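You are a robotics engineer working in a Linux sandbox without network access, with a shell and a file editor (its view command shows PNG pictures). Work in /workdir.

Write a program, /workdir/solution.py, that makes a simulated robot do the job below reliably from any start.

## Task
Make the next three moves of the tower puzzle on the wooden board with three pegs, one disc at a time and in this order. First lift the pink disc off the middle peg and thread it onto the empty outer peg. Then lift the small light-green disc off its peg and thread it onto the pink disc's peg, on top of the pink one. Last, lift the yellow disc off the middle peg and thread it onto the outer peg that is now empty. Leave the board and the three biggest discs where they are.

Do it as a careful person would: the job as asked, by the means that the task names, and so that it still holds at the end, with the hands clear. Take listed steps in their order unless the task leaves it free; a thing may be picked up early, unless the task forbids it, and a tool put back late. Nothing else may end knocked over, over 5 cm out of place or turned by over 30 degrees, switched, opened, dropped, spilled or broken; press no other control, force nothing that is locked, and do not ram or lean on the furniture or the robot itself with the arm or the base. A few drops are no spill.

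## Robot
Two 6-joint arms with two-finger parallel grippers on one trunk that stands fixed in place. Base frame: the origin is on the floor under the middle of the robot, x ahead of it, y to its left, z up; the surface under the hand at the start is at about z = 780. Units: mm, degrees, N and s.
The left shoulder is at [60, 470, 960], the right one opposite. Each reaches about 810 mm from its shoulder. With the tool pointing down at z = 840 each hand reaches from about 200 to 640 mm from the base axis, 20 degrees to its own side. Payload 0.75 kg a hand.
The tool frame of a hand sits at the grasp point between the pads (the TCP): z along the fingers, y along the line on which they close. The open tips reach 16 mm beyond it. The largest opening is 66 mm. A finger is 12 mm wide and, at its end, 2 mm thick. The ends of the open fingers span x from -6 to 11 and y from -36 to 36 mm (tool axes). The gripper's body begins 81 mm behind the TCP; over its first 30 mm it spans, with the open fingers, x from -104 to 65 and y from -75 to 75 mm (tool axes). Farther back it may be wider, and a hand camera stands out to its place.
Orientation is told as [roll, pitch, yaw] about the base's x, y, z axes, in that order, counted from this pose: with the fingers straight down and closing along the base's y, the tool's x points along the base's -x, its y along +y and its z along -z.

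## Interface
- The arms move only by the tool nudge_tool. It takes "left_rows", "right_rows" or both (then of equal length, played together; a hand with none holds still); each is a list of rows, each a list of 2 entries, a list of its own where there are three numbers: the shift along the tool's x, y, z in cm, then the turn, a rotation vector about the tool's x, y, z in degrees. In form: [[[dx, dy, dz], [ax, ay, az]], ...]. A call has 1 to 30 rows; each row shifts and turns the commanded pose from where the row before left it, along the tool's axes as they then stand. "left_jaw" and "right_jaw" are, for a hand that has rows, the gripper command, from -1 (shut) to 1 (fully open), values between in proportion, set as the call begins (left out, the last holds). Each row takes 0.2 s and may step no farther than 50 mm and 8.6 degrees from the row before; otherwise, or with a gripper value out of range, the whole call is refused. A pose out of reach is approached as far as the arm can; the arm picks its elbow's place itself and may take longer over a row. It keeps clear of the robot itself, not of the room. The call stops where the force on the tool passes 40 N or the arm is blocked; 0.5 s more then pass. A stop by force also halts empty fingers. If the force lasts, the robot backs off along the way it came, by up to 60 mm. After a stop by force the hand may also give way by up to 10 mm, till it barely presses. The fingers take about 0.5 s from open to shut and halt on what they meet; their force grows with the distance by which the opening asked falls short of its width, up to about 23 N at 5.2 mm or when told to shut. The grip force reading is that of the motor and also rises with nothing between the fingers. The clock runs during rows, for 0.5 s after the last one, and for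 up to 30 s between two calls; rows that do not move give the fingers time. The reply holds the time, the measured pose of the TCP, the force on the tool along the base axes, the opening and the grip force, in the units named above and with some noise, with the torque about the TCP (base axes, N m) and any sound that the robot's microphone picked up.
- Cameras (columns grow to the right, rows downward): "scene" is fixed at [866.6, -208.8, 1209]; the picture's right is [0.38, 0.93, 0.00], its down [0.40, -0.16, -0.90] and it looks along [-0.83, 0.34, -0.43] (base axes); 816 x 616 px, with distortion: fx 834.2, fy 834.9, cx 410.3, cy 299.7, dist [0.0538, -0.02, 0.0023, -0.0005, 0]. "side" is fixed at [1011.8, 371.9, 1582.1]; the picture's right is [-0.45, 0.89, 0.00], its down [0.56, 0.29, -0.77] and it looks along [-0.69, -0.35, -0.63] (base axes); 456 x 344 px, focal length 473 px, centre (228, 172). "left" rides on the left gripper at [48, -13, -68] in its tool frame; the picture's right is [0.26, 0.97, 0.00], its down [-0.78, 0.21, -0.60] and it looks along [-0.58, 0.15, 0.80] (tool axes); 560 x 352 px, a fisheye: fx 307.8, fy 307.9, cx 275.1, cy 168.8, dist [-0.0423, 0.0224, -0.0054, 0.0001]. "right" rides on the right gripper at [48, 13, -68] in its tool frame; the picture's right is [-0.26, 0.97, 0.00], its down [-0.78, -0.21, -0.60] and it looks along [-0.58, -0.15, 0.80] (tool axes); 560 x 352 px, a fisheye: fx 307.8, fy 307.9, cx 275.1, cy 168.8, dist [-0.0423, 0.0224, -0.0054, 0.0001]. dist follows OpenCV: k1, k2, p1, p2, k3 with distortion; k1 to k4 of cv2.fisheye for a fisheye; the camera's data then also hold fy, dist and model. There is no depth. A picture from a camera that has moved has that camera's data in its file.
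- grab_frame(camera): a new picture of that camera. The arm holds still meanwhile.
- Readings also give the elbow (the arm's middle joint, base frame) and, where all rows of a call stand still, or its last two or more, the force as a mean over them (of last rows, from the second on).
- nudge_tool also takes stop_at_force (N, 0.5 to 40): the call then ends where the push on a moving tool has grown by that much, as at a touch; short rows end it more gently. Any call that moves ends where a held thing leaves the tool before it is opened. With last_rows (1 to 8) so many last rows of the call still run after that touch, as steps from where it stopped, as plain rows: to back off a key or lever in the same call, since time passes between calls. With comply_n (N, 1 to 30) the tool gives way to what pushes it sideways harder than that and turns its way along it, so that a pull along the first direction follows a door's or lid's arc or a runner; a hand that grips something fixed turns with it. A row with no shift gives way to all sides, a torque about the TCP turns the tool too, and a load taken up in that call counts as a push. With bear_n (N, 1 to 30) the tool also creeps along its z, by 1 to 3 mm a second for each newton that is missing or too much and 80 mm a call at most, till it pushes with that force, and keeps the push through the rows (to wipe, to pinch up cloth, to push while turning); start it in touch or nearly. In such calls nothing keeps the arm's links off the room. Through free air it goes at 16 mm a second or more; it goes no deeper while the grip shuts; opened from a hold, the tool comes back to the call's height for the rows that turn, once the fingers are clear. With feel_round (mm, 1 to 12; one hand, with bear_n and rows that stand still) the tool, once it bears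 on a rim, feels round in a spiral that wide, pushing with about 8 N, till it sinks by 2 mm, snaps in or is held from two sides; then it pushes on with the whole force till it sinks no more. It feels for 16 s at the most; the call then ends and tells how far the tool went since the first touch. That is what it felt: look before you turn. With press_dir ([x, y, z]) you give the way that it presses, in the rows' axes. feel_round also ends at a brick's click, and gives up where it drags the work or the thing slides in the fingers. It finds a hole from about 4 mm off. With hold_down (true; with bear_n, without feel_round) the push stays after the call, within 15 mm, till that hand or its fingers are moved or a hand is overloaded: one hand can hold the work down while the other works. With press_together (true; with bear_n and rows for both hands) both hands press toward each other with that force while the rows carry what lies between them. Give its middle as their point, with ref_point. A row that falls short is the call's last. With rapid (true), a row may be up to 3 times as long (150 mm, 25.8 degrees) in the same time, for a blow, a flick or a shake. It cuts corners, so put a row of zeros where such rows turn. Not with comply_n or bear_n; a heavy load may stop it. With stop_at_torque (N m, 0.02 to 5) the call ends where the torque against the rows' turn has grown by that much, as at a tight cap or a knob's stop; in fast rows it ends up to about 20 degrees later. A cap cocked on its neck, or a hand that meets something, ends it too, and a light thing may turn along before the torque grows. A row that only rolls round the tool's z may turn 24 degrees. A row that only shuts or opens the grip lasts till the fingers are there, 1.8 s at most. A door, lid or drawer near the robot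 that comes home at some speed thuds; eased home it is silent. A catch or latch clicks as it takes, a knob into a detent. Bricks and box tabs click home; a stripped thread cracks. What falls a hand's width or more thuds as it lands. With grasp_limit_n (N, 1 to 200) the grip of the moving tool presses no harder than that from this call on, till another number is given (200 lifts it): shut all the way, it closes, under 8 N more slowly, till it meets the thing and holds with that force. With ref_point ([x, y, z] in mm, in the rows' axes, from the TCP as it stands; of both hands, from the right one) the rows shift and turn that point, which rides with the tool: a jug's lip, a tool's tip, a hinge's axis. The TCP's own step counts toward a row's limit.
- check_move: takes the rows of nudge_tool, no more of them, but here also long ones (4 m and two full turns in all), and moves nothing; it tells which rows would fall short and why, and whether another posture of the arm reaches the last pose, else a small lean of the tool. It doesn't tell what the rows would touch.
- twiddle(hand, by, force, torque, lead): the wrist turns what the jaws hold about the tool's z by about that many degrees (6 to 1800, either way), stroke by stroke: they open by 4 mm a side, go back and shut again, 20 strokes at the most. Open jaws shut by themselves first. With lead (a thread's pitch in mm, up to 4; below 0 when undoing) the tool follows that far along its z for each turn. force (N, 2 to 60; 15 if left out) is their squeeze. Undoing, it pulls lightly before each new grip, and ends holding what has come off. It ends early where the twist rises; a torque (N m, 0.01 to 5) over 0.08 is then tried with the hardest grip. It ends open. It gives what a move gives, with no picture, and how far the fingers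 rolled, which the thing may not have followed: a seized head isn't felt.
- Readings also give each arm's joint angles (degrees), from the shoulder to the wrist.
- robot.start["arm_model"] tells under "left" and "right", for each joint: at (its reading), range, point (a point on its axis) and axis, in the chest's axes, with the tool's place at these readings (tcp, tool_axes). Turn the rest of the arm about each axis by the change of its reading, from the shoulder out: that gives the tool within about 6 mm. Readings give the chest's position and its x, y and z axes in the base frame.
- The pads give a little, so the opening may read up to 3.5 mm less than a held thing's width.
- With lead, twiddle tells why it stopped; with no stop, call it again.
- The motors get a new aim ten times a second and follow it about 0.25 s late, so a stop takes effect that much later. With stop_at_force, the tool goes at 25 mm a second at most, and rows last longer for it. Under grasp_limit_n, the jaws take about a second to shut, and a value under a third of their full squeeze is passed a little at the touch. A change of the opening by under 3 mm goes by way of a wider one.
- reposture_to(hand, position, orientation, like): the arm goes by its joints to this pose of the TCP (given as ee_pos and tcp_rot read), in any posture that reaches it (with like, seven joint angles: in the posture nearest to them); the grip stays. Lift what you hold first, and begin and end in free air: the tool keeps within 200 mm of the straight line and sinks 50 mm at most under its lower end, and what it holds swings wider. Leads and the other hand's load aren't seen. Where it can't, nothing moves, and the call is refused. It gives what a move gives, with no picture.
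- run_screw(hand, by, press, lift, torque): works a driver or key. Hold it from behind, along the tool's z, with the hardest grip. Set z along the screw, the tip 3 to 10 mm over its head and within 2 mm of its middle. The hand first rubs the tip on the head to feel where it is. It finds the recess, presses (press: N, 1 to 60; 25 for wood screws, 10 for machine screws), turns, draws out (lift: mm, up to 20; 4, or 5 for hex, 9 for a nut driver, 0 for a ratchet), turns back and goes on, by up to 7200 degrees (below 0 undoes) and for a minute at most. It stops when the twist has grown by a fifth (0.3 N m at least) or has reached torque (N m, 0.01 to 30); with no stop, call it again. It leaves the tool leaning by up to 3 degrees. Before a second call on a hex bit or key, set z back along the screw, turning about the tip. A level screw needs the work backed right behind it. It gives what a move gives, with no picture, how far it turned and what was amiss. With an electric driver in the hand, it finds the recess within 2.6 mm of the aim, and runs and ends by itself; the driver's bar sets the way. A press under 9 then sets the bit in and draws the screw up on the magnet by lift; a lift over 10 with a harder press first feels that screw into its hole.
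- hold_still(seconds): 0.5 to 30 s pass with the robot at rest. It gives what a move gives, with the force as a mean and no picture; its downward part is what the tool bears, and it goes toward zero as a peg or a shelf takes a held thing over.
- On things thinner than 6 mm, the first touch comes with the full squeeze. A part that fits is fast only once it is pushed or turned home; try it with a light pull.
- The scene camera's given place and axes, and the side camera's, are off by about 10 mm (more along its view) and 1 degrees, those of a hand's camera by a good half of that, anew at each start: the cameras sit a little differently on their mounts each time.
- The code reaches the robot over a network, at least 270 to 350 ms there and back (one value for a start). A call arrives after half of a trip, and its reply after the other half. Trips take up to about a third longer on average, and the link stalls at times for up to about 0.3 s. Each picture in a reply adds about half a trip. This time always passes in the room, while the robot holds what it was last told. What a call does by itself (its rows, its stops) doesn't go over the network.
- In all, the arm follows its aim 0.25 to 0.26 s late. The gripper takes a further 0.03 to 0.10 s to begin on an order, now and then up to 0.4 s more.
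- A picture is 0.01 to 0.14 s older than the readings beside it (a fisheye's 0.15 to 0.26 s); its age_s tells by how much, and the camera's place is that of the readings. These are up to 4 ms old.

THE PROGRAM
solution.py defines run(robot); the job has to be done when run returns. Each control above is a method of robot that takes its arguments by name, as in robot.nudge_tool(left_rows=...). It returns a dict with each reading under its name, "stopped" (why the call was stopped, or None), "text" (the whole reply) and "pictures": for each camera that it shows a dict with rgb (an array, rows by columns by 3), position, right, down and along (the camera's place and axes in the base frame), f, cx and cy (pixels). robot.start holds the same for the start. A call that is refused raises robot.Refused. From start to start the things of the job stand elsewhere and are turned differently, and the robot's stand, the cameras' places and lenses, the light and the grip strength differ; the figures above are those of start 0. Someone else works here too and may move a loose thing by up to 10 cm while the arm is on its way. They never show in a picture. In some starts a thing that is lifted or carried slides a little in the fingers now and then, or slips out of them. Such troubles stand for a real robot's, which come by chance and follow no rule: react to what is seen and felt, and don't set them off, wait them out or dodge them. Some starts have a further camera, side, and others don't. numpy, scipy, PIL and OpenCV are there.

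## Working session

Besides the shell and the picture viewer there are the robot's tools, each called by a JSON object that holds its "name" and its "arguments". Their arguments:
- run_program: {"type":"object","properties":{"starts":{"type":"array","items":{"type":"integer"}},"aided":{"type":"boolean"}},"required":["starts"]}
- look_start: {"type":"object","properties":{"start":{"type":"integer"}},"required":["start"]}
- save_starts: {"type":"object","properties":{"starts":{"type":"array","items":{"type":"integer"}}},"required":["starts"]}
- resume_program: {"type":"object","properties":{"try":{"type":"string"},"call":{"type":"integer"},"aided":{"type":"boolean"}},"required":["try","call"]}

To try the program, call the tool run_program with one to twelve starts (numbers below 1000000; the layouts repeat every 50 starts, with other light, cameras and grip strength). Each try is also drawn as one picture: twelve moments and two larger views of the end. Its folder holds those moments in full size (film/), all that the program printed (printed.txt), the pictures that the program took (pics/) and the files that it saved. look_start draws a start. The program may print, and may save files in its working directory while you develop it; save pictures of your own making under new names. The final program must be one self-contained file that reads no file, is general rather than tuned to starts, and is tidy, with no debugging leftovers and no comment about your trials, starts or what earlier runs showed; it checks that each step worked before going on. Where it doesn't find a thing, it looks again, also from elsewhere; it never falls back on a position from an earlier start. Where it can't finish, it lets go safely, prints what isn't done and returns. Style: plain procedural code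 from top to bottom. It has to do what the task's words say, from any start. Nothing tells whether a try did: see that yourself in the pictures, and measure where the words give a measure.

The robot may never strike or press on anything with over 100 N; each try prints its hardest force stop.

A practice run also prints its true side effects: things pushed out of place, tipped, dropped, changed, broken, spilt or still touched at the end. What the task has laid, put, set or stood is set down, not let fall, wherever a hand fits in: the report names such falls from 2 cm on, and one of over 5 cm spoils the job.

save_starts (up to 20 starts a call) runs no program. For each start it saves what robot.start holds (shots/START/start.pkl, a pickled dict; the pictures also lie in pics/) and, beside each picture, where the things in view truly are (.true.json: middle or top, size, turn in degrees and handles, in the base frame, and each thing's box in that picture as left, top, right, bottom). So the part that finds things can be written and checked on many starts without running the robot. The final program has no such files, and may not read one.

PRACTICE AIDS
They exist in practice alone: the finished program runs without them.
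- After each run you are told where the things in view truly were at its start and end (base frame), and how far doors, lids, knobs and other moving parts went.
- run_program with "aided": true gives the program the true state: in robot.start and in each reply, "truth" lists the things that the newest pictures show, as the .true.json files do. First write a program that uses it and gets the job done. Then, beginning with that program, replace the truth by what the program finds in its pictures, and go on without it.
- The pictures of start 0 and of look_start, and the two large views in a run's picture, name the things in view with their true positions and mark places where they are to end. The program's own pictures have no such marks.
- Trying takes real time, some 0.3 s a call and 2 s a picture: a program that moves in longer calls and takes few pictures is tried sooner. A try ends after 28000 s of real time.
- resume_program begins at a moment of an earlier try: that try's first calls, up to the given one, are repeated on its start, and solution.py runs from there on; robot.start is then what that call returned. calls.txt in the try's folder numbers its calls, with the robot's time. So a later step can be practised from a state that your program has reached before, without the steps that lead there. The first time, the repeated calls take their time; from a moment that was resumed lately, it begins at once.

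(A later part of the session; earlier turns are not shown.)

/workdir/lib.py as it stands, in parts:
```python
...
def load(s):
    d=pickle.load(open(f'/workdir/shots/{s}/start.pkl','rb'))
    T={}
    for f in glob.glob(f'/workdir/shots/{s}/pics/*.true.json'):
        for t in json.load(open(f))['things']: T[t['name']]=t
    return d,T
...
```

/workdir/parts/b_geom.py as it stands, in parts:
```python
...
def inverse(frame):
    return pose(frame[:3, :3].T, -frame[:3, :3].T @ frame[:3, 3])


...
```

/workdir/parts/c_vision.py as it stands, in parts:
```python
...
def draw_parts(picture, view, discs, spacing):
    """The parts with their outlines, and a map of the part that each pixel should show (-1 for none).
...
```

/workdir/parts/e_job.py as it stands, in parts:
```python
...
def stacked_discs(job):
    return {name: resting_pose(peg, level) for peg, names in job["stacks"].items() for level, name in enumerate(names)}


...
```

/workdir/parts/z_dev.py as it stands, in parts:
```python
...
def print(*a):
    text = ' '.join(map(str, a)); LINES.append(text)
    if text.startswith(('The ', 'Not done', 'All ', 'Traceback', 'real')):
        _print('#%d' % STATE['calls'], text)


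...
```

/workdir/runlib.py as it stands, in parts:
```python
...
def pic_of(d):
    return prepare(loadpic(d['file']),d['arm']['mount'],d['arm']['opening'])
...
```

```bash
cd /workdir && cat parts/e_job.py
```

```text
# ---------------------------------------------------------------- looking
# job holds what is known of the job: the board's pose, the stacks, a stray or a held disc with its
# pose in the hand, the arm that works and the rotation in which its hand is to be.

def upright(frame):
    """The nearest pose of a board that lies flat on the table."""
    return pose(turn(UP * np.arctan2(frame[1, 0] - frame[0, 1], frame[0, 0] + frame[1, 1])),
                np.r_[frame[:2, 3], TABLE_Z + BOARD_THICK])


def stacked_discs(job):
    return {name: resting_pose(peg, level) for peg, names in job["stacks"].items() for level, name in enumerate(names)}


def lying_discs(job):
    return {**stacked_discs(job), **job["stray"]}


def top_of(job, peg):
    """Where the next disc on a peg comes to rest."""
    return resting_pose(peg, len(job["stacks"][peg]))


def room_view(robot, job, camera):
    """A new picture of a fixed camera with the puzzle's pose in it, or None if it does not show the puzzle."""
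    if camera not in robot.start["pictures"]:
        return None
    picture = prepare(robot.grab_frame(camera=camera)["pictures"][camera])
    picture["view"] = find_puzzle(picture, camera_pose(picture), stacked_discs(job))
    return None if picture["view"] is None else picture


def place_board_roughly(robot, job):
    picture = room_view(robot, job, "scene") or room_view(robot, job, "side")
    if picture:
        job["board"] = upright(camera_pose(picture) @ picture["view"])


def hand_picture(robot, arm):
    """A picture of the hand's camera; the first few also tell how the camera sits on the hand."""
    picture = robot.grab_frame(camera=arm["hand"])["pictures"][arm["hand"]]
    if len(arm["shots"]) < 6:
        arm["shots"].append((picture, arm["opening"]))
        arm["mount"] = measure_mount(arm["shots"], arm["stated_mount"])
    return prepare(picture, arm["mount"], arm["opening"])


def track_board(picture, job, arm):
    """The puzzle's pose in the camera's frame: looked for where expected, then near there, then anywhere."""
    camera, stacked = true_pose(arm) @ arm["mount"], stacked_discs(job)

    def fit_from(view, doubt):
        free = {job["held"]: inverse(arm["mount"] @ view) @ job["in_hand"]} if job["held"] else job["stray"]
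        fit = fit_puzzle(picture, view, {**stacked, **free}, (doubt, 0.4 * doubt), dict.fromkeys(free, (6, 6, 8)))
        return fit if fit and (camera @ fit["view"])[2, 2] > np.cos(np.radians(15)) else None

    view = None
    if job["board"] is not None:
        expected, way = inverse(camera) @ job["board"], pose_miss(arm["read"], arm["read_when_seen"])
        doubt = min(2 + 0.03 * np.linalg.norm(way[:3]) + 0.1 * np.degrees(np.linalg.norm(way[3:])), 10)
        fit = fit_from(expected, doubt)
        if credit(fit, stacked) and share_seen(fit, "peg")[0] > (0.8 if doubt < 4 else 0.94):
            return fit["view"]
        near = fit_from(search_view(picture, expected, stacked, 6.0, 3.0), 8)
        fits = [fit, near] + [fit_from(found["view"] @ pose(np.eye(3), UP * lift), 8)
                              for found in (fit, near) if found for lift in (-16, -8, 0, 8, 16)]
        view = best_view(fits, stacked)
    if view is None:
        view = find_puzzle(picture, camera, stacked)
        view = None if view is None else best_view([fit_from(view, 5)], stacked)
    return view


def note_board(job, arm, view):
    """Places the board beside the tool as seen, and notes by how much the arm's readings are off."""
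    seen, read = inverse(arm["mount"] @ view), arm["read"]
    heading = upright(read @ inverse(seen))[:3, :3]
    if job["board"] is not None and angle_between(heading, job["board"]) < 9:
        heading = job["board"][:3, :3]
    job["board"] = upright(pose(heading, read[:3, 3] - heading @ seen[:3, 3]))
    tool = job["board"] @ seen
    arm["shift_error"], arm["turn_error"] = tool[:3, 3] - read[:3, 3], tool[:3, :3] @ read[:3, :3].T
    arm["read_when_seen"] = read


def look(robot, job):
    """Looks with the hand's camera and notes where the board, the tool and a held or stray disc are.

    Gives the picture, with the puzzle's pose in it and with whether the board and the disc were seen.
    """
    arm = job["arm"]
    picture = hand_picture(robot, arm)
    view = track_board(picture, job, arm)
    picture.update(board_seen=view is not None, disc_seen=False)
    if view is not None:
        note_board(job, arm, view)
    if job["board"] is None:
        return picture
    picture["view"] = view = inverse(true_pose(arm) @ arm["mount"]) @ job["board"]
    if job["held"]:
        to_tool = arm["mount"] @ view
        share, frame = follow_disc(picture, view, stacked_discs(job), job["held"], inverse(to_tool) @ job["in_hand"])
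        picture["disc_seen"] = share > 0.7 and np.linalg.norm(apply(to_tool, frame[:3, 3]) - GRIP_POINT) < 16
        if picture["disc_seen"]:
            job["in_hand"] = to_tool @ frame
    for name, frame in job["stray"].items():
        share, frame = follow_disc(picture, view, stacked_discs(job), name, frame)
        picture["disc_seen"] = share > 0.65
        if picture["disc_seen"]:
            job["stray"][name] = frame
    return picture


# ---------------------------------------------------------------- getting about and searching

def work_point(job):
    return job["in_hand"][:3, 3] if job["held"] else GRIP_POINT


def where(job):
    """The held disc's middle, or the empty hand's grip point, in the puzzle's frame."""
    return apply(inverse(job["board"]) @ true_pose(job["arm"]), work_point(job))


def go(robot, job, point, step=8.0, tries=1):
    """Brings that middle or grip point to a point of the puzzle's frame. Gives why it was stopped, if so."""
    for _ in range(tries):
        stopped = move(robot, job["arm"], holding(job["rotation"], apply(job["board"], point), work_point(job)), step)
        if stopped or np.linalg.norm(where(job) - point) < 2:
            break
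    return stopped


def rise(robot, arm, height):
    """Takes the tool straight up to a height in the base frame, unless it is there already."""
    for _ in range(3):
        now = true_pose(arm)
        if now[2, 3] < height - 6:
            move(robot, arm, pose(now[:3, :3], np.r_[now[:2, 3], height]), 20)


def park(robot, arm):
    """Takes a hand out to its own side, well above the table."""
    rise(robot, arm, 1000)
    move(robot, arm, pose(TOOL_DOWN, [330, arm["side"] * 420, 1060]), 40)


def look_over(robot, job, spot):
    """Looks at a spot of the table (base frame) from above, from as near to it as the hand can get."""
    arm = job["arm"]
    rise(robot, arm, 960)
    aim = pose(leaning(18, 0), [max(spot[0] - 90, 160), spot[1], 985.0])
    while aim[0, 3] >= 160 and not joints_allow(arm, aim):
        aim[:2, 3] += 15 * unit((arm["points"][1] - aim[:3, 3])[:2])
    if np.linalg.norm((aim - true_pose(arm))[:3, 3]) > 25 or angle_between(aim, true_pose(arm)) > 8:
        move(robot, arm, aim, 40)
    return look(robot, job)


def survey(robot, job):
    """A picture of the whole board, sought where it seems to be and then elsewhere; None if there is none."""
    side = job["arm"]["side"]
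    for spot in (None, None, (300, 0), (300, 170 * side), (300, -170 * side), (450, 0), None):
        if spot is not None or job["board"] is not None:
            picture = look_over(robot, job, job["board"][:2, 3] if spot is None else spot)
            if picture["board_seen"] and np.linalg.norm(where(job)[:2] - (-90, 0)) > 50:
                closer = look_over(robot, job, job["board"][:2, 3])
                return closer if closer["board_seen"] else picture
            if picture["board_seen"]:
                return picture
        place_board_roughly(robot, job)
    return None


def change_arm(robot, job, arm):
    """Makes this arm the one that works, with the other out of its way. Tells whether it sees the board."""
    park(robot, next(other for other in job["arms"] if other is not arm))
    job["arm"] = arm
    return survey(robot, job) is not None


def forget_disc(job, name):
    job["stray"].clear()
    job["stacks"] = {peg: [other for other in names if other != name] for peg, names in job["stacks"].items()}


def spot_on_stack(picture, job, name):
    """Tells whether a picture of the board shows the disc on top of a stack, and notes it there if so."""
    shares = {peg: fit_disc(picture, picture["view"], stacked_discs(job), name, top_of(job, peg), (1, 0.5, 1))[0]
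              for peg in job["stacks"]}
    peg = max(shares, key=shares.get)
    if shares[peg] > 0.6:
        job["stacks"][peg].append(name)
    return shares[peg] > 0.6


def find_disc(robot, job, name):
    """Looks for a disc on the pegs, then on the board and all round it. Tells whether it was found."""
    forget_disc(job, name)
    set_opening(robot, job["arm"], FULL_OPENING)
    picture = survey(robot, job)
    for spot in SEARCH_SPOTS if picture else ():
        if isinstance(spot, str):
            picture = room_view(robot, job, spot)
        elif spot is not None:
            picture = look_over(robot, job, apply(job["board"], (*spot, 0)))
        if picture and picture.get("board_seen") and spot_on_stack(picture, job, name):
            return True
        frame = spot_stray(picture, picture["view"], stacked_discs(job), name) if picture else None
        if frame is not None:
            picture = look_over(robot, job, apply(job["board"], frame[:3, 3]))
            frame = spot_stray(picture, picture["view"], stacked_discs(job), name)
        if frame is not None:
            job["stray"][name] = frame
            return True
    return False


# ---------------------------------------------------------------- guided steps
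# These give None if they worked, else a few words on what went wrong.

def has_disc(job):
    return bool(job["held"]) and job["arm"]["opening"] > 2 * DISC_RADIUS[job["held"]] - 11


def on_peg(job):
    """The peg that passes through the held disc, or None."""
    return peg_near(where(job), 4) if where(job)[2] < PEG_HEIGHT - 3 else None


def disc_tilt(job, rotation):
    """By how many degrees the held disc is off the level with the hand in this rotation."""
    return np.degrees(np.arccos(min(abs(rotation[2, :3] @ job["in_hand"][:3, 2]), 1)))


def set_down_point(job, rest):
    """Where the held disc's middle is, over its resting place, when it or a fingertip is about to touch."""
    tips = np.vstack([finger_corners(job["arm"]["opening"], side)[:4] for side in (-1, 1)]) - work_point(job)
    rim = (DISC_RADIUS[job["held"]] - DISC_ROUND) * np.sin(np.radians(disc_tilt(job, job["rotation"])))
    return rest + UP * max(rim, -np.min(tips @ job["rotation"][2]) - DISC_THICK / 2, 0.3)


def step_to(robot, job, point, step=8.0, tries=1):
    """Goes to a point of the puzzle's frame, then looks at how things stand."""
    board = job["board"]
    stopped = go(robot, job, point, step, tries)
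    for _ in range(2):
        if job["held"] and not has_disc(job):
            return "it slipped out of the fingers"
        picture = look(robot, job)
        if job["held"] and not picture["disc_seen"]:
            send(robot, job["arm"], [STILL])
        if picture["disc_seen" if job["stray"] else "board_seen"] and (has_disc(job) or not job["held"]):
            break
    else:
        return LOST_SIGHT
    if stopped:
        return f"the arm was stopped ({stopped})"
    if np.linalg.norm(apply(job["board"], point) - apply(board, point)) > 20 or angle_between(board, job["board"]) > 8:
        return "the board has been moved"
    return None


def careful_step(robot, job, point):
    """A step along a peg. A disc that has turned in the fingers binds there and takes the board along."""
    arm = job["arm"]
    play, error = arm["play"].copy(), arm["shift_error"]
    trouble = step_to(robot, job, point)
    if has_disc(job) and disc_tilt(job, true_pose(arm)) > 8:
        arm["play"], board_raised = play, (error - arm["shift_error"])[2]
        if board_raised > 3:
            go(robot, job, where(job) - UP * board_raised)
        return "it has turned in the fingers"
    return trouble


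def cross_over(robot, job, point):
    """Crosses over the pegs to above a point: the higher, the more the hand has to turn on the way."""
    if angle_between(job["rotation"], true_pose(job["arm"])) > 100:
        look_over(robot, job, job["board"][:2, 3])
    higher = 0.15 * max(angle_between(job["rotation"], true_pose(job["arm"])) - 30, 0)
    return step_to(robot, job, np.r_[point[:2], OVER_PEGS + higher], 30.0, 2)


def slide(robot, job, axis, height, stretch=28.0):
    """Moves up or down an upright axis to a height, with a look after each stretch."""
    way = np.sign(height - where(job)[2])
    for _ in range(10):
        now = where(job)[2]
        axis = next(iter(job["stray"].values()))[:3, 3] if job["stray"] else axis
        trouble = careful_step(robot, job, np.r_[axis[:2], now + (height - now) / (int(abs(height - now) / stretch) + 1)])
        if not trouble and not job["stray"] and np.linalg.norm((where(job) - axis)[:2]) > 7:
            trouble = "the hand has come off its line"
        if trouble or (height - where(job)[2]) * way < 4:
            return trouble
        if (where(job)[2] - now) * way < 1:
            break
    return "the hand makes no headway"


def settle(robot, job, point, sideways, height):
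    """Goes to a point and corrects until the picture shows it within these bounds (mm), or nearly."""
    for attempt in range(7):
        trouble = careful_step(robot, job, point)
        miss, slack = where(job) - point, 1 + 0.25 * attempt
        if trouble or (np.linalg.norm(miss[:2]) < sideways * slack and abs(miss[2]) < height * slack):
            return trouble
    return "the hand does not come to rest where it should"


# ---------------------------------------------------------------- the moves

def choose_hold(robot, job, name, target):
    """Settles which arm takes the disc and in which rotation."""
    def plan(arm):
        discs = lying_discs(job)
        frame = discs.pop(name)
        return plan_pick(arm, job["board"], discs, name, frame, top_of(job, target)[:3, 3])

    cost, rotation = plan(job["arm"])
    other = next(arm for arm in job["arms"] if arm is not job["arm"])
    if cost > 8 and plan(other)[0] + 8 < cost:
        rotation = plan(other)[1] if change_arm(robot, job, other) else None
    job["rotation"] = rotation
    return "neither arm can get at it" if rotation is None else None


def choose_level(job, lowest, on_the_spot=False):
    """Settles a rotation of the hand in which the held disc lies level and can go down to lowest."""
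    present = true_pose(job["arm"])[:3, :3] if on_the_spot else None
    rotation = plan_put(job["arm"], job["board"], stacked_discs(job), job["held"], lowest, job["in_hand"], present=present)[1]
    if rotation is None:
        return "it cannot be threaded as it is held"
    job["rotation"] = rotation
    return None


def pick_up(robot, job, name, target):
    """Comes down over the disc with open fingers and grips it."""
    def centre():
        return lying_discs(job)[name][:3, 3]

    trouble = choose_hold(robot, job, name, target)
    if trouble:
        return trouble
    set_opening(robot, job["arm"], grip_opening(name))
    # The short way up and down again shows the joints' dead bands before they matter.
    trouble = (cross_over(robot, job, centre()) or slide(robot, job, centre(), centre()[2] + 18, 45.0)
               or go(robot, job, centre() + 32 * UP, tries=3) or go(robot, job, centre() + 12 * UP)
               or settle(robot, job, centre() + 0.5 * UP, 1.2, 0.9))
    if trouble:
        return trouble
    set_opening(robot, job["arm"], 2 * DISC_RADIUS[name] - 15)
    if abs(job["arm"]["opening"] - 2 * DISC_RADIUS[name] + 2) > 5:
        return "the fingers did not close on it"
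    job.update(held=name, in_hand=inverse(true_pose(job["arm"])) @ job["board"] @ lying_discs(job)[name])
    forget_disc(job, name)
    look(robot, job)
    return None


def lift_clear(robot, job):
    """Lifts the held disc straight up, off its peg if it is on one, till it is over the pegs."""
    centre, peg = where(job), on_peg(job)
    if peg is None:
        rise(robot, job["arm"], job["board"][2, 3] + OVER_PEGS + 10)
        return None
    return go(robot, job, peg_foot(peg) + UP * (centre[2] + 6)) or slide(robot, job, peg_foot(peg), OVER_PEGS)


def thread(robot, job, target):
    """Carries the held disc from wherever it is over to a peg, threads it on and brings it down to rest."""
    foot, rest, peg = peg_foot(target), top_of(job, target)[:3, 3], on_peg(job)
    trouble = None
    if peg is not None and disc_tilt(job, true_pose(job["arm"])) > 6:
        trouble = choose_level(job, rest if peg == target else where(job), True) or careful_step(robot, job, where(job))
    if peg != target:
        trouble = (trouble or lift_clear(robot, job)
                   or choose_level(job, rest) or cross_over(robot, job, foot)
                   or choose_level(job, rest, True) or settle(robot, job, foot + UP * (PEG_HEIGHT + 14), 1.0, 3.0)
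                   or slide(robot, job, foot, PEG_HEIGHT - 8)
                   or (None if on_peg(job) == target else "it has missed the peg"))
    if not trouble and where(job)[2] > rest[2] + 14:
        trouble = slide(robot, job, foot, rest[2] + 10, 30.0)
    return trouble or settle(robot, job, set_down_point(job, rest), 2.5, 1.2)


def lay_aside(robot, job):
    """Lowers the held disc: down its peg if it is on one, else onto the table beside the board."""
    if on_peg(job) is not None:
        go(robot, job, set_down_point(job, top_of(job, on_peg(job))[:3, 3]), tries=2)
        return
    rests = [np.r_[spot, DISC_THICK / 2 - BOARD_THICK + 1] for spot in FREE_SPOTS]
    holds = [plan_put(job["arm"], job["board"], stacked_discs(job), job["held"], rest, job["in_hand"], 15, 60)
             for rest in rests]
    best = np.argmin([cost for cost, _ in holds])
    job["rotation"] = leaning(20, 0) if holds[best][1] is None else holds[best][1]
    lift_clear(robot, job)
    cross_over(robot, job, rests[best])
    for above in (90, 30, 0):
        if has_disc(job):
            step_to(robot, job, set_down_point(job, rests[best]) + UP * above, tries=2)


def let_go(robot, job, name):
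    """Opens the fingers just wide enough and takes the hand straight up, over the pegs."""
    set_opening(robot, job["arm"], grip_opening(name))
    job["held"] = None
    rise(robot, job["arm"], job["board"][2, 3] + OVER_PEGS + 5)


def try_move(robot, job, name, target):
    """Takes a disc to a peg. What goes wrong is made good in the same hold, or else the disc is laid aside."""
    trouble = pick_up(robot, job, name, target) or thread(robot, job, target)
    for retries_left in range(RETRIES, -1, -1):
        if trouble:
            print(f"The {name} disc: {trouble}.")
        if not (trouble and has_disc(job)):
            break
        if on_peg(job) is None or (trouble == LOST_SIGHT and retries_left):
            survey(robot, job)
        if retries_left:
            trouble = thread(robot, job, target)
        else:
            lay_aside(robot, job)
    let_go(robot, job, name)
    return trouble


def make_move(robot, job, name, target):
    """Tries until the disc is seen to lie on its peg."""
    trouble = None
    for attempts_left in range(ATTEMPTS, -1, -1):
        if not find_disc(robot, job, name):
            return "it is nowhere to be seen"
        if name in job["stacks"][target]:
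            return None
        if attempts_left:
            trouble = try_move(robot, job, name, target)
    return trouble or "it does not get onto its peg"


def run(robot):
    job = {"stacks": {peg: list(names) for peg, names in FIRST_STACKS.items()}, "stray": {}, "held": None, "board": None,
           "arms": [new_arm(robot.start, hand) for hand in ("left", "right")]}
    place_board_roughly(robot, job)
    left_first = job["board"] is not None and apply(job["board"], peg_foot(0.5))[1] > 0
    if not change_arm(robot, job, job["arms"][0 if left_first else 1]):
        print("Not done: the puzzle is nowhere to be seen, so no disc was moved.")
        return
    for number, (name, target) in enumerate(MOVES):
        trouble = make_move(robot, job, name, target)
        if trouble:
            print(f"Not done: {', '.join(disc for disc, _ in MOVES[number:])}. The {name} disc: {trouble}.")
            break
    else:
        print("All three moves are made.")
    park(robot, job["arm"])
```

```bash
cd /workdir && cat parts/z_dev.py; cat show.py; cat brief.py; cat build.py
```

```text
import pickle, time, traceback, copy
np.set_printoptions(precision=1, suppress=True, linewidth=200)
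LOG = []
STATE = {"truth": "", "calls": 0}
_look, _go, _run, _track, _follow, _pick, _put, _set, _mm, _room, _spot, _fp = look, go, run, track_board, follow_disc, plan_pick, plan_put, set_opening, measure_mount, room_view, spot_stray, fit_puzzle
_print = print
LINES = []


def print(*a):
    text = ' '.join(map(str, a)); LINES.append(text)
    if text.startswith(('The ', 'Not done', 'All ', 'Traceback', 'real')):
        _print('#%d' % STATE['calls'], text)


def snap(job, arm):
    return ({k: copy.deepcopy(v) for k, v in job.items() if k not in ("arm", "arms")},
            {k: copy.deepcopy(v) for k, v in arm.items() if k != "shots"})


def fit_puzzle(*a, **k):
    STATE["fit"] = _fp(*a, **k); STATE["fits"] = STATE.get("fits", 0) + 1
    return STATE["fit"]


def track_board(picture, job, arm):
    LOG.append(("look", snap(job, arm), STATE["calls"]))
    STATE["fits"] = 0
    view = _track(picture, job, arm)
    f = STATE["fit"]
    STATE["q"] = "n%d " % STATE["fits"] + ("none" if f is None else "q%.2f p%.2f/%d" % (f["samples"]["good"].mean(), *share_seen(f, "peg")))
    return view


def follow_disc(*a):
    r = _follow(*a); STATE["disc"] = r
    return r


def look(robot, job):
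    arm = job["arm"]
    STATE["disc"] = None
    before = None if job["board"] is None else apply(inverse(job["board"]) @ true_pose(arm), GRIP_POINT)
    p = _look(robot, job)
    text = "  #%d %s%s" % (STATE["calls"], "" if p["board_seen"] else "NOBOARD ", STATE["q"])
    if before is not None:
        text += " at%s d%s" % (where(job), apply(inverse(job["board"]) @ true_pose(arm), GRIP_POINT) - before)
    if STATE["disc"]:
        s, f = STATE["disc"]
        text += " D%.2f%s tilt%s" % (s, "" if p["disc_seen"] else "!", np.degrees(np.arcsin(f[:2, 2])))
        text += " hand%s w%.1f" % ((arm["mount"] @ p["view"] @ f)[:3, 3], arm["opening"]) if job["held"] else " stray%s" % f[:3, 3]
    print(text, STATE["truth"]); STATE["truth"] = ""
    return p


def go(robot, job, point, *a, **k):
    r = _go(robot, job, point, *a, **k)
    print("go", point, where(job) - point, r or "")
    return r


def describe(r):
    return "none" if r is None else "lean %.0f heading %.0f roll %.0f" % (np.degrees(np.arccos(-r[2, 2])), np.degrees(np.arctan2(-r[0, 1], r[1, 1])), np.degrees(np.arcsin(r[2, 1])))


def plan_pick(arm, board, discs, name, *a):
    r = _pick(arm, board, discs, name, *a)
    print("PLAN pick", name, arm["hand"], "%.1f" % r[0], describe(r[1]), "board", board[:2, 3], "err", arm["shift_error"][2].round(1), np.degrees(turn_of(arm["turn_error"])))
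    return r


def plan_put(*a, **k):
    r = _put(*a, **k)
    if "most_tilt" not in k:
        print("PLAN put %.1f" % r[0], describe(r[1]))
    return r


def set_opening(robot, arm, opening):
    _set(robot, arm, opening); r = LOG[-1][2]
    print("jaw %.1f -> %.1f" % (opening, arm["opening"]), r[arm["hand"] + "_gripper_force"], "t", r["clock"])


def measure_mount(shots, stated):
    r = _mm(shots, stated)
    if len(shots) in (2, 6):
        print("mount", r[:3, 3] - stated[:3, 3])
    return r


def room_view(robot, job, camera):
    r = _room(robot, job, camera)
    b = None if r is None else camera_pose(r) @ r["view"]
    print("room", camera, None if r is None else (b[:2, 3], np.degrees(turn_of(b[:3, :3]))[2].round(1)), STATE["truth"]); STATE["truth"] = ""
    return r


def spot_stray(picture, view, discs, name):
    r = _spot(picture, view, discs, name)
    print("SPOT", name, None if r is None else (r[:3, 3], r[:3, 2]))
    return r


class Proxy:
    def __init__(self, robot):
        self.robot, self.start, self.Refused, self.last = robot, robot.start, robot.Refused, {}
        self.note(robot.start)

    def note(self, r):
        for t in r.get("truth") or []:
            if t["name"] in ("wooden peg board", "pink disc", "small green disc", "yellow disc"):
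                v = (tuple(t["centre"]), t.get("tilt"), t["yaw"] if "board" in t["name"] else "")
                if self.last.get(t["name"]) != v:
                    STATE["truth"] += " %s(%d,%d,%d)/%s%s" % (t["name"][0].upper(), *v[0], v[1], v[2])
                self.last[t["name"]] = v

    def __getattr__(self, name):
        def call(**kw):
            r = getattr(self.robot, name)(**kw)
            STATE["calls"] += 1
            LOG.append((name, kw, {k: v for k, v in r.items() if k != "pictures"}))
            if name == "grab_frame":
                self.note(r)
            odd = [l for l in r["text"].split("\n") if not l.startswith(("clock", "left", "right", "chest", "taken"))]
            if r.get("stopped") or odd:
                print("  !! #%d" % STATE["calls"], name, r.get("stopped"), odd)
            return r
        return call


def run(robot):
    t = time.time()
    try:
        _run(Proxy(robot))
    except Exception:
        print(traceback.format_exc())
    print("real time %.0f" % (time.time() - t))
    pickle.dump(LOG, open("log.pkl", "wb"))
    open("trace.txt", "w").write("\n".join(LINES) + "\n")
exec(open('/workdir/runlib.py').read())
ims=[]
for a in sys.argv[1:]:
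    run,calls=a.split(':'); calls=[int(c) for c in calls.split(',')]
    for d in looks_of(glob.glob('runs/'+run)[-1]):
        if d['call'] in calls:
            p=pic_of(d); v=track_board(p,d['job'],d['arm'])
            fit=fit_at(p,d,predicted(d),(10,6,4,3,3)) if v is None else fit_at(p,d,v)
            im=draw(p,fit,1.15,gamma=0.75); cv2.putText(im,'%s #%d %s'%(run,d['call'],'ok' if v is not None else 'NO'),(5,395),0,0.6,(255,255,0),2); ims.append(im)
grid(ims,3)
import sys,re
# prints only the notable lines of a trace.txt
for run in sys.argv[1:]:
    print('==',run)
    for l in open(run+'/trace.txt'):
        l=l.rstrip()
        if l.startswith('go'):
            v=[[float(x) for x in g.split()] for g in re.findall(r'\[([^\]]*)\]',l)[:2]]
            if (max(abs(v[1][0]),abs(v[1][1]))>2.5 and v[0][2]<140) or not l.endswith(']'): print(l[:150])
        elif l.startswith('  #'):
            d=re.search(r' d\[([^\]]*)\]',l); D=re.search(r' D([\d.]+)',l); q=re.search(r'q([\d.]+) p([\d.]+)/(\d+)',l)
            if 'NOBOARD' in l or ' n1 ' not in l or (d and max(abs(float(x)) for x in d.group(1).split())>2.5) or (D and float(D.group(1))<0.75) or (q and (float(q.group(1))<0.65 or float(q.group(2))<0.7)): print(l[:190])
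        elif l.startswith('jaw'):
            if float(l.split()[1])<30: print(l)
        elif l.startswith('SPOT') and 'array([0., 0., 1.])' in l: pass
        else: print(l[:170])
import glob,sys
names=sys.argv[2:] or sorted(glob.glob('/workdir/parts/[a-z]_*.py'))
open(sys.argv[1],'w').write(''.join(open(f).read() for f in names))
```

```bash
cd /workdir && python3 brief.py runs/009_start315 | cut -c1-170 | tail -45; python3 show.py 009_start315:131,133,138,141,174,192; cat runlib.py
```

```text
== runs/009_start315
room scene (array([437.7,  15.5]), np.float64(-2.2))  P(421,4,861)/0 S(418,-64,800)/0 Y(422,3,846)/0 W(421,4,852)/0-92.0
mount [3.2 4.9 4.3]
  #4 n1 q0.98 p1.00/134 at[-74.6  -3.7 185.4] d[16.6  0.2  3.7]
PLAN pick pink left 3.9 lean 50 heading -0 roll 0 board [422.2  16.4] err 3.6 [ 1.3 -4.6 -4.1]
  #10 n1 q1.00 p1.00/94 at[ -4.8  -8.9 163.1] d[-6.5 -6.4  4.3]
mount [3.3 5.1 4.3]
jaw 24.2 -> 37.8 25.7 t 41.5
PLAN put 3.2 lean 50 heading -20 roll 1
  #38 n12 q0.66 p0.50/131 at[ -4.9  67.2 156.3] d[-3.4 -1.6 -3.6] D0.96 tilt[-0.7 -0.6] hand[ 5.2  0.1 10.1] w37.8  P(419,71,949)/1
PLAN put 3.2 lean 50 heading -20 roll 0
  #59 n12 q0.95 p0.98/158 at[-75.3   7.9 180.3] d[15.8 12.2  3.2]  W(421,3,852)/0-92.0
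PLAN pick light-green left 8.8 lean 55 heading -0 roll 0 board [421.6  15. ] err 3.4 [ 1.3 -4.7 -4.2]
PLAN pick light-green right 12.8 lean 50 heading 15 roll 0 board [421.6  15. ] err 0.0 [0. 0. 0.]
  #65 n1 q1.00 p1.00/141 at[ -8.1 -74.3 163.8] d[-8.5 -5.2  6.1]
jaw 19.4 -> 33.1 25.7 t 120.7
  #87 n1 q0.94 p0.96/163 at[ -0.1 -68.7  39.1] d[2.7 0.2 0.7] D0.98 tilt[-0.1  0.1] hand[ 3.8  0.1 11.3] w33.1  P(423,74,800)/0 S(415,-65,832)/0 Y(418,4,846)/0 W(420,4,85
PLAN put 0.1 lean 55 heading -10 roll 0
  #100 n12 q0.74 p0.61/115 at[ -3.1  65.2 152.4] d[-2.9 -4.6 -3.8] D0.97 tilt[ 0.7 -0.6] hand[ 3.9  0.1 11.1] w33.1  S(419,69,945)/1
PLAN put 0.2 lean 55 heading -10 roll -0
  #125 n12 q0.92 p0.95/153 at[-79.8   6.  180.2] d[14.7 12.8  1.6]
PLAN pick yellow left 15.2 lean 55 heading -0 roll 0 board [419.2  14.9] err 2.8 [ 1.2 -4.8 -4. ]
PLAN pick yellow right 4.0 lean 50 heading -0 roll 0 board [419.2  14.9] err 0.0 [0. 0. 0.]
mount [ 1.7  1.6 -1.1]
  #131 NOBOARD n17 q0.71 p0.62/127 at[-90.3  -1.1 177. ] d[0. 0. 0.]
room scene (array([435.4,  15. ]), np.float64(-2.2))
  #133 NOBOARD n17 q0.12 p0.22/135 at[-106.6   -1.9  177. ] d[0. 0. 0.]
room scene (array([434.8,  14.4]), np.float64(-2.3))
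  #136 n12 q0.92 p0.94/126 at[-212.5   -3.5  182.2] d[14.2 19.4  4.5]
  #138 NOBOARD n17 q0.36 p0.20/100 at[-92.8  -2.9 184.4] d[0. 0. 0.]
PLAN pick yellow right 4.0 lean 50 heading -0 roll 0 board [420.1  -4.3] err 4.5 [ 1.  -1.8  1.6]
mount [ 1.7  1.6 -1.1]
  #141 n12 q0.48 p0.48/151 at[ -4.5   1.8 158.5] d[-4.3  3.8  0.3]
jaw 28.8 -> 42.5 25.8 t 234.9
PLAN put 0.4 lean 56 heading -0 roll 3
PLAN put 3.6 lean 55 heading 15 roll 1
  #174 n12 q0.68 p0.48/113 at[ -2.  -67.8 154.4] d[-1.6  0.9 -1.7] D0.99 tilt[-0.1 -0. ] hand[ 4.2 -0.3  8.7] w41.7  Y(412,-66,947)/0
PLAN put 3.4 lean 55 heading 15 roll 1
  #178 n12 q0.62 p0.42/132 at[ -2.4 -67.4 148.2] d[-0.6 -0.2  0.7] D0.99 tilt[0.2 0.3] hand[ 4.2 -0.3  8.7] w41.7  Y(412,-65,940)/0
  #184 n12 q0.67 p0.65/228 at[ -0.6 -66.4  99.6] d[-0.5 -0.3 -0.8] D0.98 tilt[ 0.8 -0. ] hand[ 4.4 -0.3  8.5] w41.7  S(421,72,815)/0 Y(413,-64,892)/0 W(417,3,852)/0-93.0
  #192 n12 q0.47 p0.76/67 at[  1.  -68.1   9.6] d[-1.  -0.2 -0.2] D0.97 tilt[-0.  -0.1] hand[ 4.4 -0.3  8.2] w41.7  Y(415,-65,802)/1
  #194 n12 q0.44 p0.75/67 at[  0.4 -67.3   9.4] d[-0.1 -0.5  0. ] D0.96 tilt[-0.3 -0. ] hand[ 4.5 -0.3  8.2] w41.7  Y(415,-64,801)/1
  #199 n12 q0.81 p0.84/138 at[-82.4  -7.7 184.3] d[10.4 -5.5  3.8]  P(420,71,800)/0 S(421,71,815)/0 Y(415,-65,800)/0 W(417,2,852)/0-93.0
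All three moves are made.
real time 811
exec(open('/workdir/dev.py').read())
def looks_of(run):
    """list of dicts: call, job, arm (state before the look), file, truth"""
    L=pickle.load(open(run+'/log.pkl','rb'))
    pics=sorted(glob.glob(run+'/pics/*.png'))
    pics=[p for p in pics if not os.path.basename(p).startswith('000')]
    out=[];k=-1;truth=None
    for e in L:
        if e[0]=='grab_frame': k+=1; truth=e[2].get('truth')
        if e[0]=='look':
            out.append(dict(call=e[2],job=e[1][0],arm=e[1][1],file=pics[k],truth=truth))
    last={}
    for d in out:
        arm=d['arm']; arm.setdefault('read_when_seen',last.get(arm['hand'],np.eye(4))); last[arm['hand']]=arm['read']
    return out
def pic_of(d):
    return prepare(loadpic(d['file']),d['arm']['mount'],d['arm']['opening'])
def fit_at(p,d,view,reaches=(3,)):
    job,arm=d['job'],d['arm']
    free={job['held']:inverse(arm['mount']@view)@job['in_hand']} if job['held'] else job['stray']
    return fit_puzzle(p,view,{**stacked_discs(job),**free},(5,2),dict.fromkeys(free,(6,6,8)),reaches)
def predicted(d): return inverse(true_pose(d['arm'])@d['arm']['mount'])@d['job']['board']
```

View /workdir/dbg/z.png

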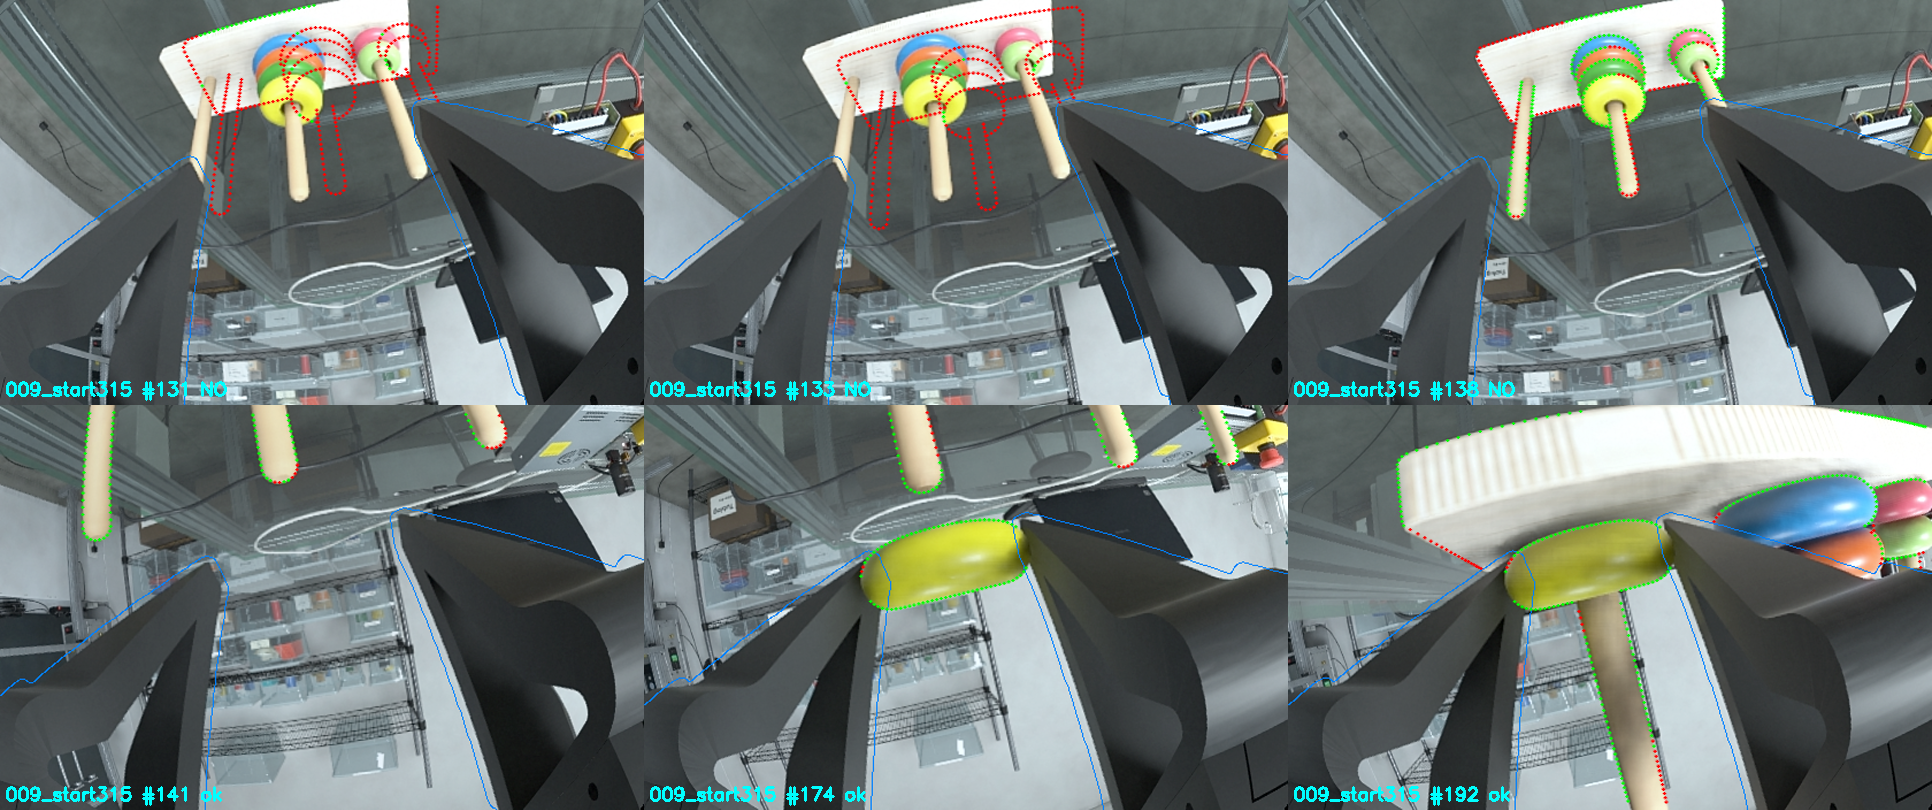

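```bash
cd /workdir && cat dev.py | head -60; ls runs; cat mkref.py; cat stress.py
```

```text
import glob, json, pickle, time, os, sys
_src=''.join(open(f).read() for f in sorted(glob.glob('/workdir/parts/[a-y]_*.py')))
exec(compile(_src,'parts','exec'))
np.set_printoptions(precision=2,suppress=True,linewidth=200)
from lib import load
def loadpic(f):
    p=json.load(open(f[:-4]+'.json')); p['rgb']=cv2.imread(f)[:,:,::-1].copy(); return p
def true_board(T):
    b=T['wooden peg board']; return pose(turn([0,0,np.radians(b['yaw']+90)]),[b['centre'][0],b['centre'][1],792.])
def start_discs():
    d={n:resting_pose(0,i) for i,n in enumerate(['blue','orange','green','yellow','pink'])}; d['light-green']=resting_pose(-1,0); return d
def nominal_mount(h):
    s=1 if h=='right' else -1
    return camera_pose(dict(position=[48,13*s,-68],right=[-.26*s,.97,0],down=[-.78,-.21*s,-.6],along=[-.58,-.15*s,.8]))
def draw(p,fit,k=1.5,crop=None,gamma=1.0):
    im=np.clip(255*(p['rgb'][:,:,::-1]/255.)**gamma,0,255).astype(np.uint8)
    if 'fingers' in p:
        e=cv2.Canny(p['fingers'].astype(np.uint8)*255,50,100)>0; im[e]=(255,128,0)
    im=cv2.resize(im,None,fx=k,fy=k,interpolation=cv2.INTER_CUBIC)
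    if fit is not None:
        s=fit['samples']
        for u,g in zip(s['pixels'],s['good']):
            cv2.circle(im,tuple(np.round(((u+.5)*k-.5)*8).astype(int).tolist()),8,(0,255,0) if g else (0,0,255),-1,cv2.LINE_AA,3)
    return im
def grid(ims,n,out='/workdir/dbg/z.png'):
    h=max(i.shape[0] for i in ims); w=max(i.shape[1] for i in ims)
    ims=[np.pad(i,((0,h-i.shape[0]),(0,w-i.shape[1]),(0,0))) for i in ims]
    while len(ims)%n: ims.append(ims[0]*0)
    cv2.imwrite(out,np.vstack([np.hstack(ims[i:i+n]) for i in range(0,len(ims),n)]))
004_start0
005_start0
006_start10
006_start13
006_start3
006_start30
007_start0
008_start14
008_start2
008_start20
008_start21
008_start24
008_start3
008_start31
008_start34
008_start39
008_start41
008_start5
008_start7
009_start118
009_start161
009_start208
009_start24
009_start262
009_start29
009_start315
009_start380
009_start436
009_start499
009_start53
009_start7
# reference views for the logged looks
exec(open('/workdir/runlib.py').read())
out=[]
for run in sys.argv[1:]:
    Ls=looks_of(run); last={}
    for d in Ls:
        arm=d['arm']; arm.setdefault('read_when_seen',last.get(arm['hand'],np.eye(4))); last[arm['hand']]=arm['read']
        if d['job']['board'] is None: continue
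        p=pic_of(d); t=time.time(); v=track_board(p,d['job'],arm); t=time.time()-t
        T={x['name']:x for x in d['truth'] or []}
        if v is None: print(run,d['call'],'NONE %.1fs'%t); continue
        f=fit_at(p,d,v,(4,3,3)); v=f['view']; d['ref']=v; out.append(d)
        w=work_point(d['job']); at=apply(inverse(arm['mount']@v),w); was=apply(inverse(arm['mount']@predicted(d)),w)
        tips=f['samples']['good'][f['samples']['worth']==TIP_WORTH]
        h=d['job']['held']; ds=follow_disc(p,v,stacked_discs(d['job']),h,inverse(arm['mount']@v)@d['job']['in_hand'])[0] if h else 1
        if np.abs(at-was).max()>9 or t>0.5 or ds<0.8 or (len(tips) and tips.mean()<0.8): print(run[5:],d['call'],at.round(1),(at-was).round(1),'%.1fs'%t,'p%.2f'%share_seen(f,'peg')[0],'tips %d/%d'%(tips.sum(),len(tips)),'D%.2f'%ds)
pickle.dump(out,open('refs.pkl','wb')); print(len(out))
exec(open('/workdir/runlib.py').read())
import copy
mode=sys.argv[1]; R=pickle.load(open('refs.pkl','rb')); rng=np.random.default_rng(int(sys.argv[2])); N=int(sys.argv[3])
def at(d,v): return apply(inverse(d['arm']['mount']@v),work_point(d['job']))
if mode!='near': R=[d for d in R if at(d,d['ref'])[2]>150]
res=[]
for i in rng.permutation(len(R))[:N]:
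    d=R[i]; p=pic_of(d); arm,job=d['arm'],copy.deepcopy(d['job'])
    cam=true_pose(arm)@arm['mount']; B=cam@d['ref']
    if mode=='moved':
        a=rng.uniform(0,2*np.pi); r=rng.uniform(20,100); e=np.r_[r*np.cos(a),r*np.sin(a),0,0,0,np.radians(rng.uniform(-20,20))]; job['board']=B@nudged(e)
    else:
        k=1 if mode=='over' else 0.4
        e=np.r_[rng.normal(size=3)*6,np.radians(rng.normal(size=3)*1.5)]*k; T=true_pose(arm); job['board']=T@nudged(e)@inverse(T)@B
    v=track_board(p,job,arm); a0=at(d,d['ref'])
    err=None if v is None else at(d,v)-a0
    res.append('none' if v is None else 'ok' if np.abs(err).max()<(2 if a0[2]<170 else 5) else 'BAD')
    if res[-1]=='BAD' or (res[-1]=='none' and mode!='moved'): print(d['file'][5:17],d['call'],a0.round(),e[:3].round(),None if v is None else err.round(1))
print({k:res.count(k) for k in set(res)})
```

```bash
cd /workdir && cp refs.pkl refs008.pkl && (time python3 mkref.py runs/009_start* > dbg/mkref009.txt) 2>&1 | grep real; cp refs.pkl refs009.pkl; tail -1 dbg/mkref009.txt; grep -c NONE dbg/mkref009.txt
cat > colstat.py <<'E'
exec(open('/workdir/runlib.py').read())
R=pickle.load(open('refs008.pkl','rb'))+pickle.load(open('refs009.pkl','rb'))
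import collections
G=collections.defaultdict(list)
for d in R: G[(d['file'].split('/')[1],d['arm']['hand'])].append(d)
out={}
for key,ds in G.items():
    acc=collections.defaultdict(list)
    for d in ds[::max(1,len(ds)//14)]:
        p=pic_of(d); job,arm=d['job'],d['arm']; v=d['ref']
        free={job['held']:inverse(arm['mount']@v)@job['in_hand']} if job['held'] else {}
        parts,labels=draw_parts(p,v,{**stacked_discs(job),**free},8.0)
        labels[p['fingers']]=-1
        for i,part in enumerate(parts):
            m=cv2.erode((labels==i).astype(np.uint8),np.ones((5,5)))>0
            px=p['smooth'][m]
            if len(px): acc[part['name']].append(px[np.random.default_rng(0).integers(len(px),size=min(len(px),300))])
        m=cv2.erode(p['fingers'].astype(np.uint8),np.ones((25,25)))>0
        px=p['smooth'][m]; acc['finger'].append(px[::50]); acc['all'].append(p['smooth'].reshape(-1,3)[::300])
    out[key]={k:np.vstack(v) for k,v in acc.items()}
pickle.dump(out,open('colstat.pkl','wb'))
E
python3 colstat.py; cat > colstat2.py <<'E'
import pickle,numpy as np,cv2
O=pickle.load(open('colstat.pkl','rb'))
def hsv(px): return cv2.cvtColor((px/255)[None].astype(np.float32),cv2.COLOR_RGB2HSV)[0]
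for key,c in O.items():
    f=c['finger']; f=f[f.mean(1)>25]; w=f.sum(0)/f.sum(0)[1]
    s='%-14s %s fing %.3f %.3f v%3.0f |'%(key[0],key[1][0],w[0],w[2],np.median(f))
    for n in ('peg','board'):
        h=hsv(c[n]); s+=' %s h%2.0f s%.2f/%.2f/%.2f v%.2f |'%(n,np.median(h[:,0]),*np.percentile(h[:,1],[10,50,90]),np.median(h[:,2]))
        h=hsv(c[n]/w); s+=' wb h%2.0f s%.2f/%.2f/%.2f |'%(np.median(h[:,0]),*np.percentile(h[:,1],[10,50,90]))
    print(s)
E
python3 colstat2.py
```

```text
real	2m3.722s
819
3
008_start14    l fing 1.015 0.948 v 35 | peg h33 s0.37/0.41/0.47 v0.67 | wb h32 s0.33/0.37/0.43 | board h33 s0.14/0.17/0.20 v0.73 | wb h26 s0.08/0.11/0.15 |
008_start2     r fing 1.045 0.909 v 35 | peg h34 s0.38/0.42/0.47 v0.65 | wb h33 s0.29/0.33/0.40 | board h36 s0.14/0.16/0.19 v0.81 | wb h26 s0.02/0.04/0.07 |
008_start20    l fing 1.038 0.968 v 38 | peg h31 s0.36/0.40/0.45 v0.69 | wb h32 s0.31/0.36/0.41 | board h26 s0.10/0.14/0.19 v0.74 | wb h26 s0.04/0.08/0.13 |
008_start21    r fing 1.097 0.838 v 35 | peg h32 s0.48/0.51/0.55 v0.63 | wb h32 s0.32/0.36/0.42 | board h33 s0.27/0.29/0.32 v0.80 | wb h20 s0.04/0.07/0.10 |
008_start24    l fing 0.998 1.004 v 47 | peg h35 s0.26/0.33/0.40 v0.96 | wb h35 s0.26/0.33/0.41 | board h38 s0.00/0.06/0.12 v0.99 | wb h37 s0.01/0.06/0.12 |
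008_start3     l fing 0.978 0.976 v 43 | peg h35 s0.32/0.36/0.43 v0.75 | wb h32 s0.32/0.36/0.42 | board h37 s0.08/0.10/0.15 v0.69 | wb h23 s0.08/0.10/0.15 |
008_start31    l fing 0.991 0.986 v 41 | peg h34 s0.32/0.37/0.43 v0.71 | wb h33 s0.32/0.37/0.43 | board h41 s0.03/0.08/0.13 v0.93 | wb h32 s0.02/0.08/0.12 |
008_start34    r fing 1.046 0.956 v 34 | peg h31 s0.37/0.42/0.47 v0.65 | wb h32 s0.32/0.36/0.42 | board h28 s0.14/0.16/0.19 v0.71 | wb h28 s0.06/0.08/0.12 |
008_start39    r fing 1.047 0.870 v 37 | peg h34 s0.43/0.46/0.52 v0.68 | wb h32 s0.31/0.36/0.42 | board h37 s0.20/0.23/0.26 v0.84 | wb h24 s0.04/0.07/0.11 |
008_start41    l fing 1.025 0.992 v 35 | peg h31 s0.37/0.40/0.45 v0.58 | wb h33 s0.34/0.38/0.43 | board h28 s0.10/0.13/0.17 v0.76 | wb h32 s0.07/0.10/0.14 |
008_start5     l fing 0.990 0.999 v 37 | peg h33 s0.34/0.38/0.44 v0.60 | wb h32 s0.35/0.39/0.44 | board h31 s0.08/0.10/0.14 v0.74 | wb h28 s0.09/0.11/0.14 |
008_start7     r fing 1.011 0.903 v 36 | peg h36 s0.37/0.41/0.47 v0.60 | wb h32 s0.29/0.34/0.41 | board h42 s0.13/0.16/0.20 v0.76 | wb h22 s0.03/0.06/0.10 |
009_start118   l fing 1.006 0.962 v 36 | peg h33 s0.36/0.40/0.45 v0.64 | wb h32 s0.33/0.37/0.43 | board h35 s0.08/0.13/0.17 v0.89 | wb h26 s0.04/0.09/0.14 |
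009_start161   l fing 1.039 0.950 v 38 | peg h32 s0.37/0.42/0.47 v0.67 | wb h33 s0.31/0.36/0.42 | board h31 s0.12/0.15/0.19 v0.84 | wb h28 s0.04/0.07/0.11 |
009_start208   r fing 1.045 0.962 v 34 | peg h31 s0.40/0.44/0.47 v0.58 | wb h32 s0.35/0.39/0.43 | board h28 s0.16/0.19/0.22 v0.68 | wb h30 s0.09/0.12/0.15 |
009_start24    l fing 1.015 0.985 v 42 | peg h33 s0.28/0.37/0.43 v0.88 | wb h33 s0.26/0.35/0.42 | board h38 s0.00/0.05/0.14 v0.99 | wb h63 s0.02/0.03/0.12 |
009_start262   r fing 1.061 0.916 v 37 | peg h32 s0.39/0.43/0.47 v0.75 | wb h33 s0.29/0.34/0.39 | board h31 s0.13/0.18/0.21 v0.90 | wb h25 s0.03/0.05/0.09 |
009_start29    l fing 1.052 0.901 v 37 | peg h33 s0.42/0.46/0.52 v0.44 | wb h33 s0.33/0.37/0.44 | board h32 s0.18/0.21/0.25 v0.63 | wb h20 s0.05/0.07/0.13 |
009_start315   l fing 1.004 0.954 v 43 | peg h35 s0.29/0.36/0.43 v0.82 | wb h33 s0.25/0.33/0.40 | board h41 s0.02/0.10/0.15 v0.93 | wb h28 s0.01/0.05/0.11 |
009_start315   r fing 0.923 0.993 v 45 | peg h40 s0.23/0.30/0.37 v0.76 | wb h31 s0.28/0.35/0.41 | board h80 s0.02/0.04/0.07 v0.88 | wb h21 s0.07/0.09/0.13 |
009_start380   r fing 1.050 0.941 v 35 | peg h31 s0.40/0.44/0.49 v0.69 | wb h32 s0.33/0.38/0.43 | board h29 s0.17/0.19/0.22 v0.82 | wb h28 s0.07/0.10/0.12 |
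009_start436   r fing 1.093 0.901 v 44 | peg h31 s0.39/0.44/0.51 v0.86 | wb h34 s0.25/0.32/0.41 | board h32 s0.14/0.21/0.25 v0.97 | wb h38 s0.02/0.05/0.09 |
009_start499   l fing 1.001 0.959 v 39 | peg h35 s0.36/0.40/0.44 v0.75 | wb h33 s0.33/0.37/0.41 | board h40 s0.10/0.13/0.17 v0.89 | wb h33 s0.06/0.09/0.13 |
009_start499   r fing 1.027 0.958 v 38 | peg h32 s0.37/0.41/0.46 v0.71 | wb h32 s0.33/0.37/0.42 | board h30 s0.13/0.16/0.19 v0.85 | wb h26 s0.07/0.10/0.13 |
009_start53    l fing 1.056 0.914 v 42 | peg h32 s0.39/0.44/0.50 v0.85 | wb h33 s0.30/0.35/0.42 | board h31 s0.19/0.22/0.26 v0.82 | wb h27 s0.07/0.10/0.15 |
009_start7     r fing 0.996 0.917 v 37 | peg h36 s0.37/0.41/0.46 v0.66 | wb h32 s0.31/0.36/0.41 | board h42 s0.14/0.16/0.19 v0.82 | wb h24 s0.06/0.09/0.12 |
```

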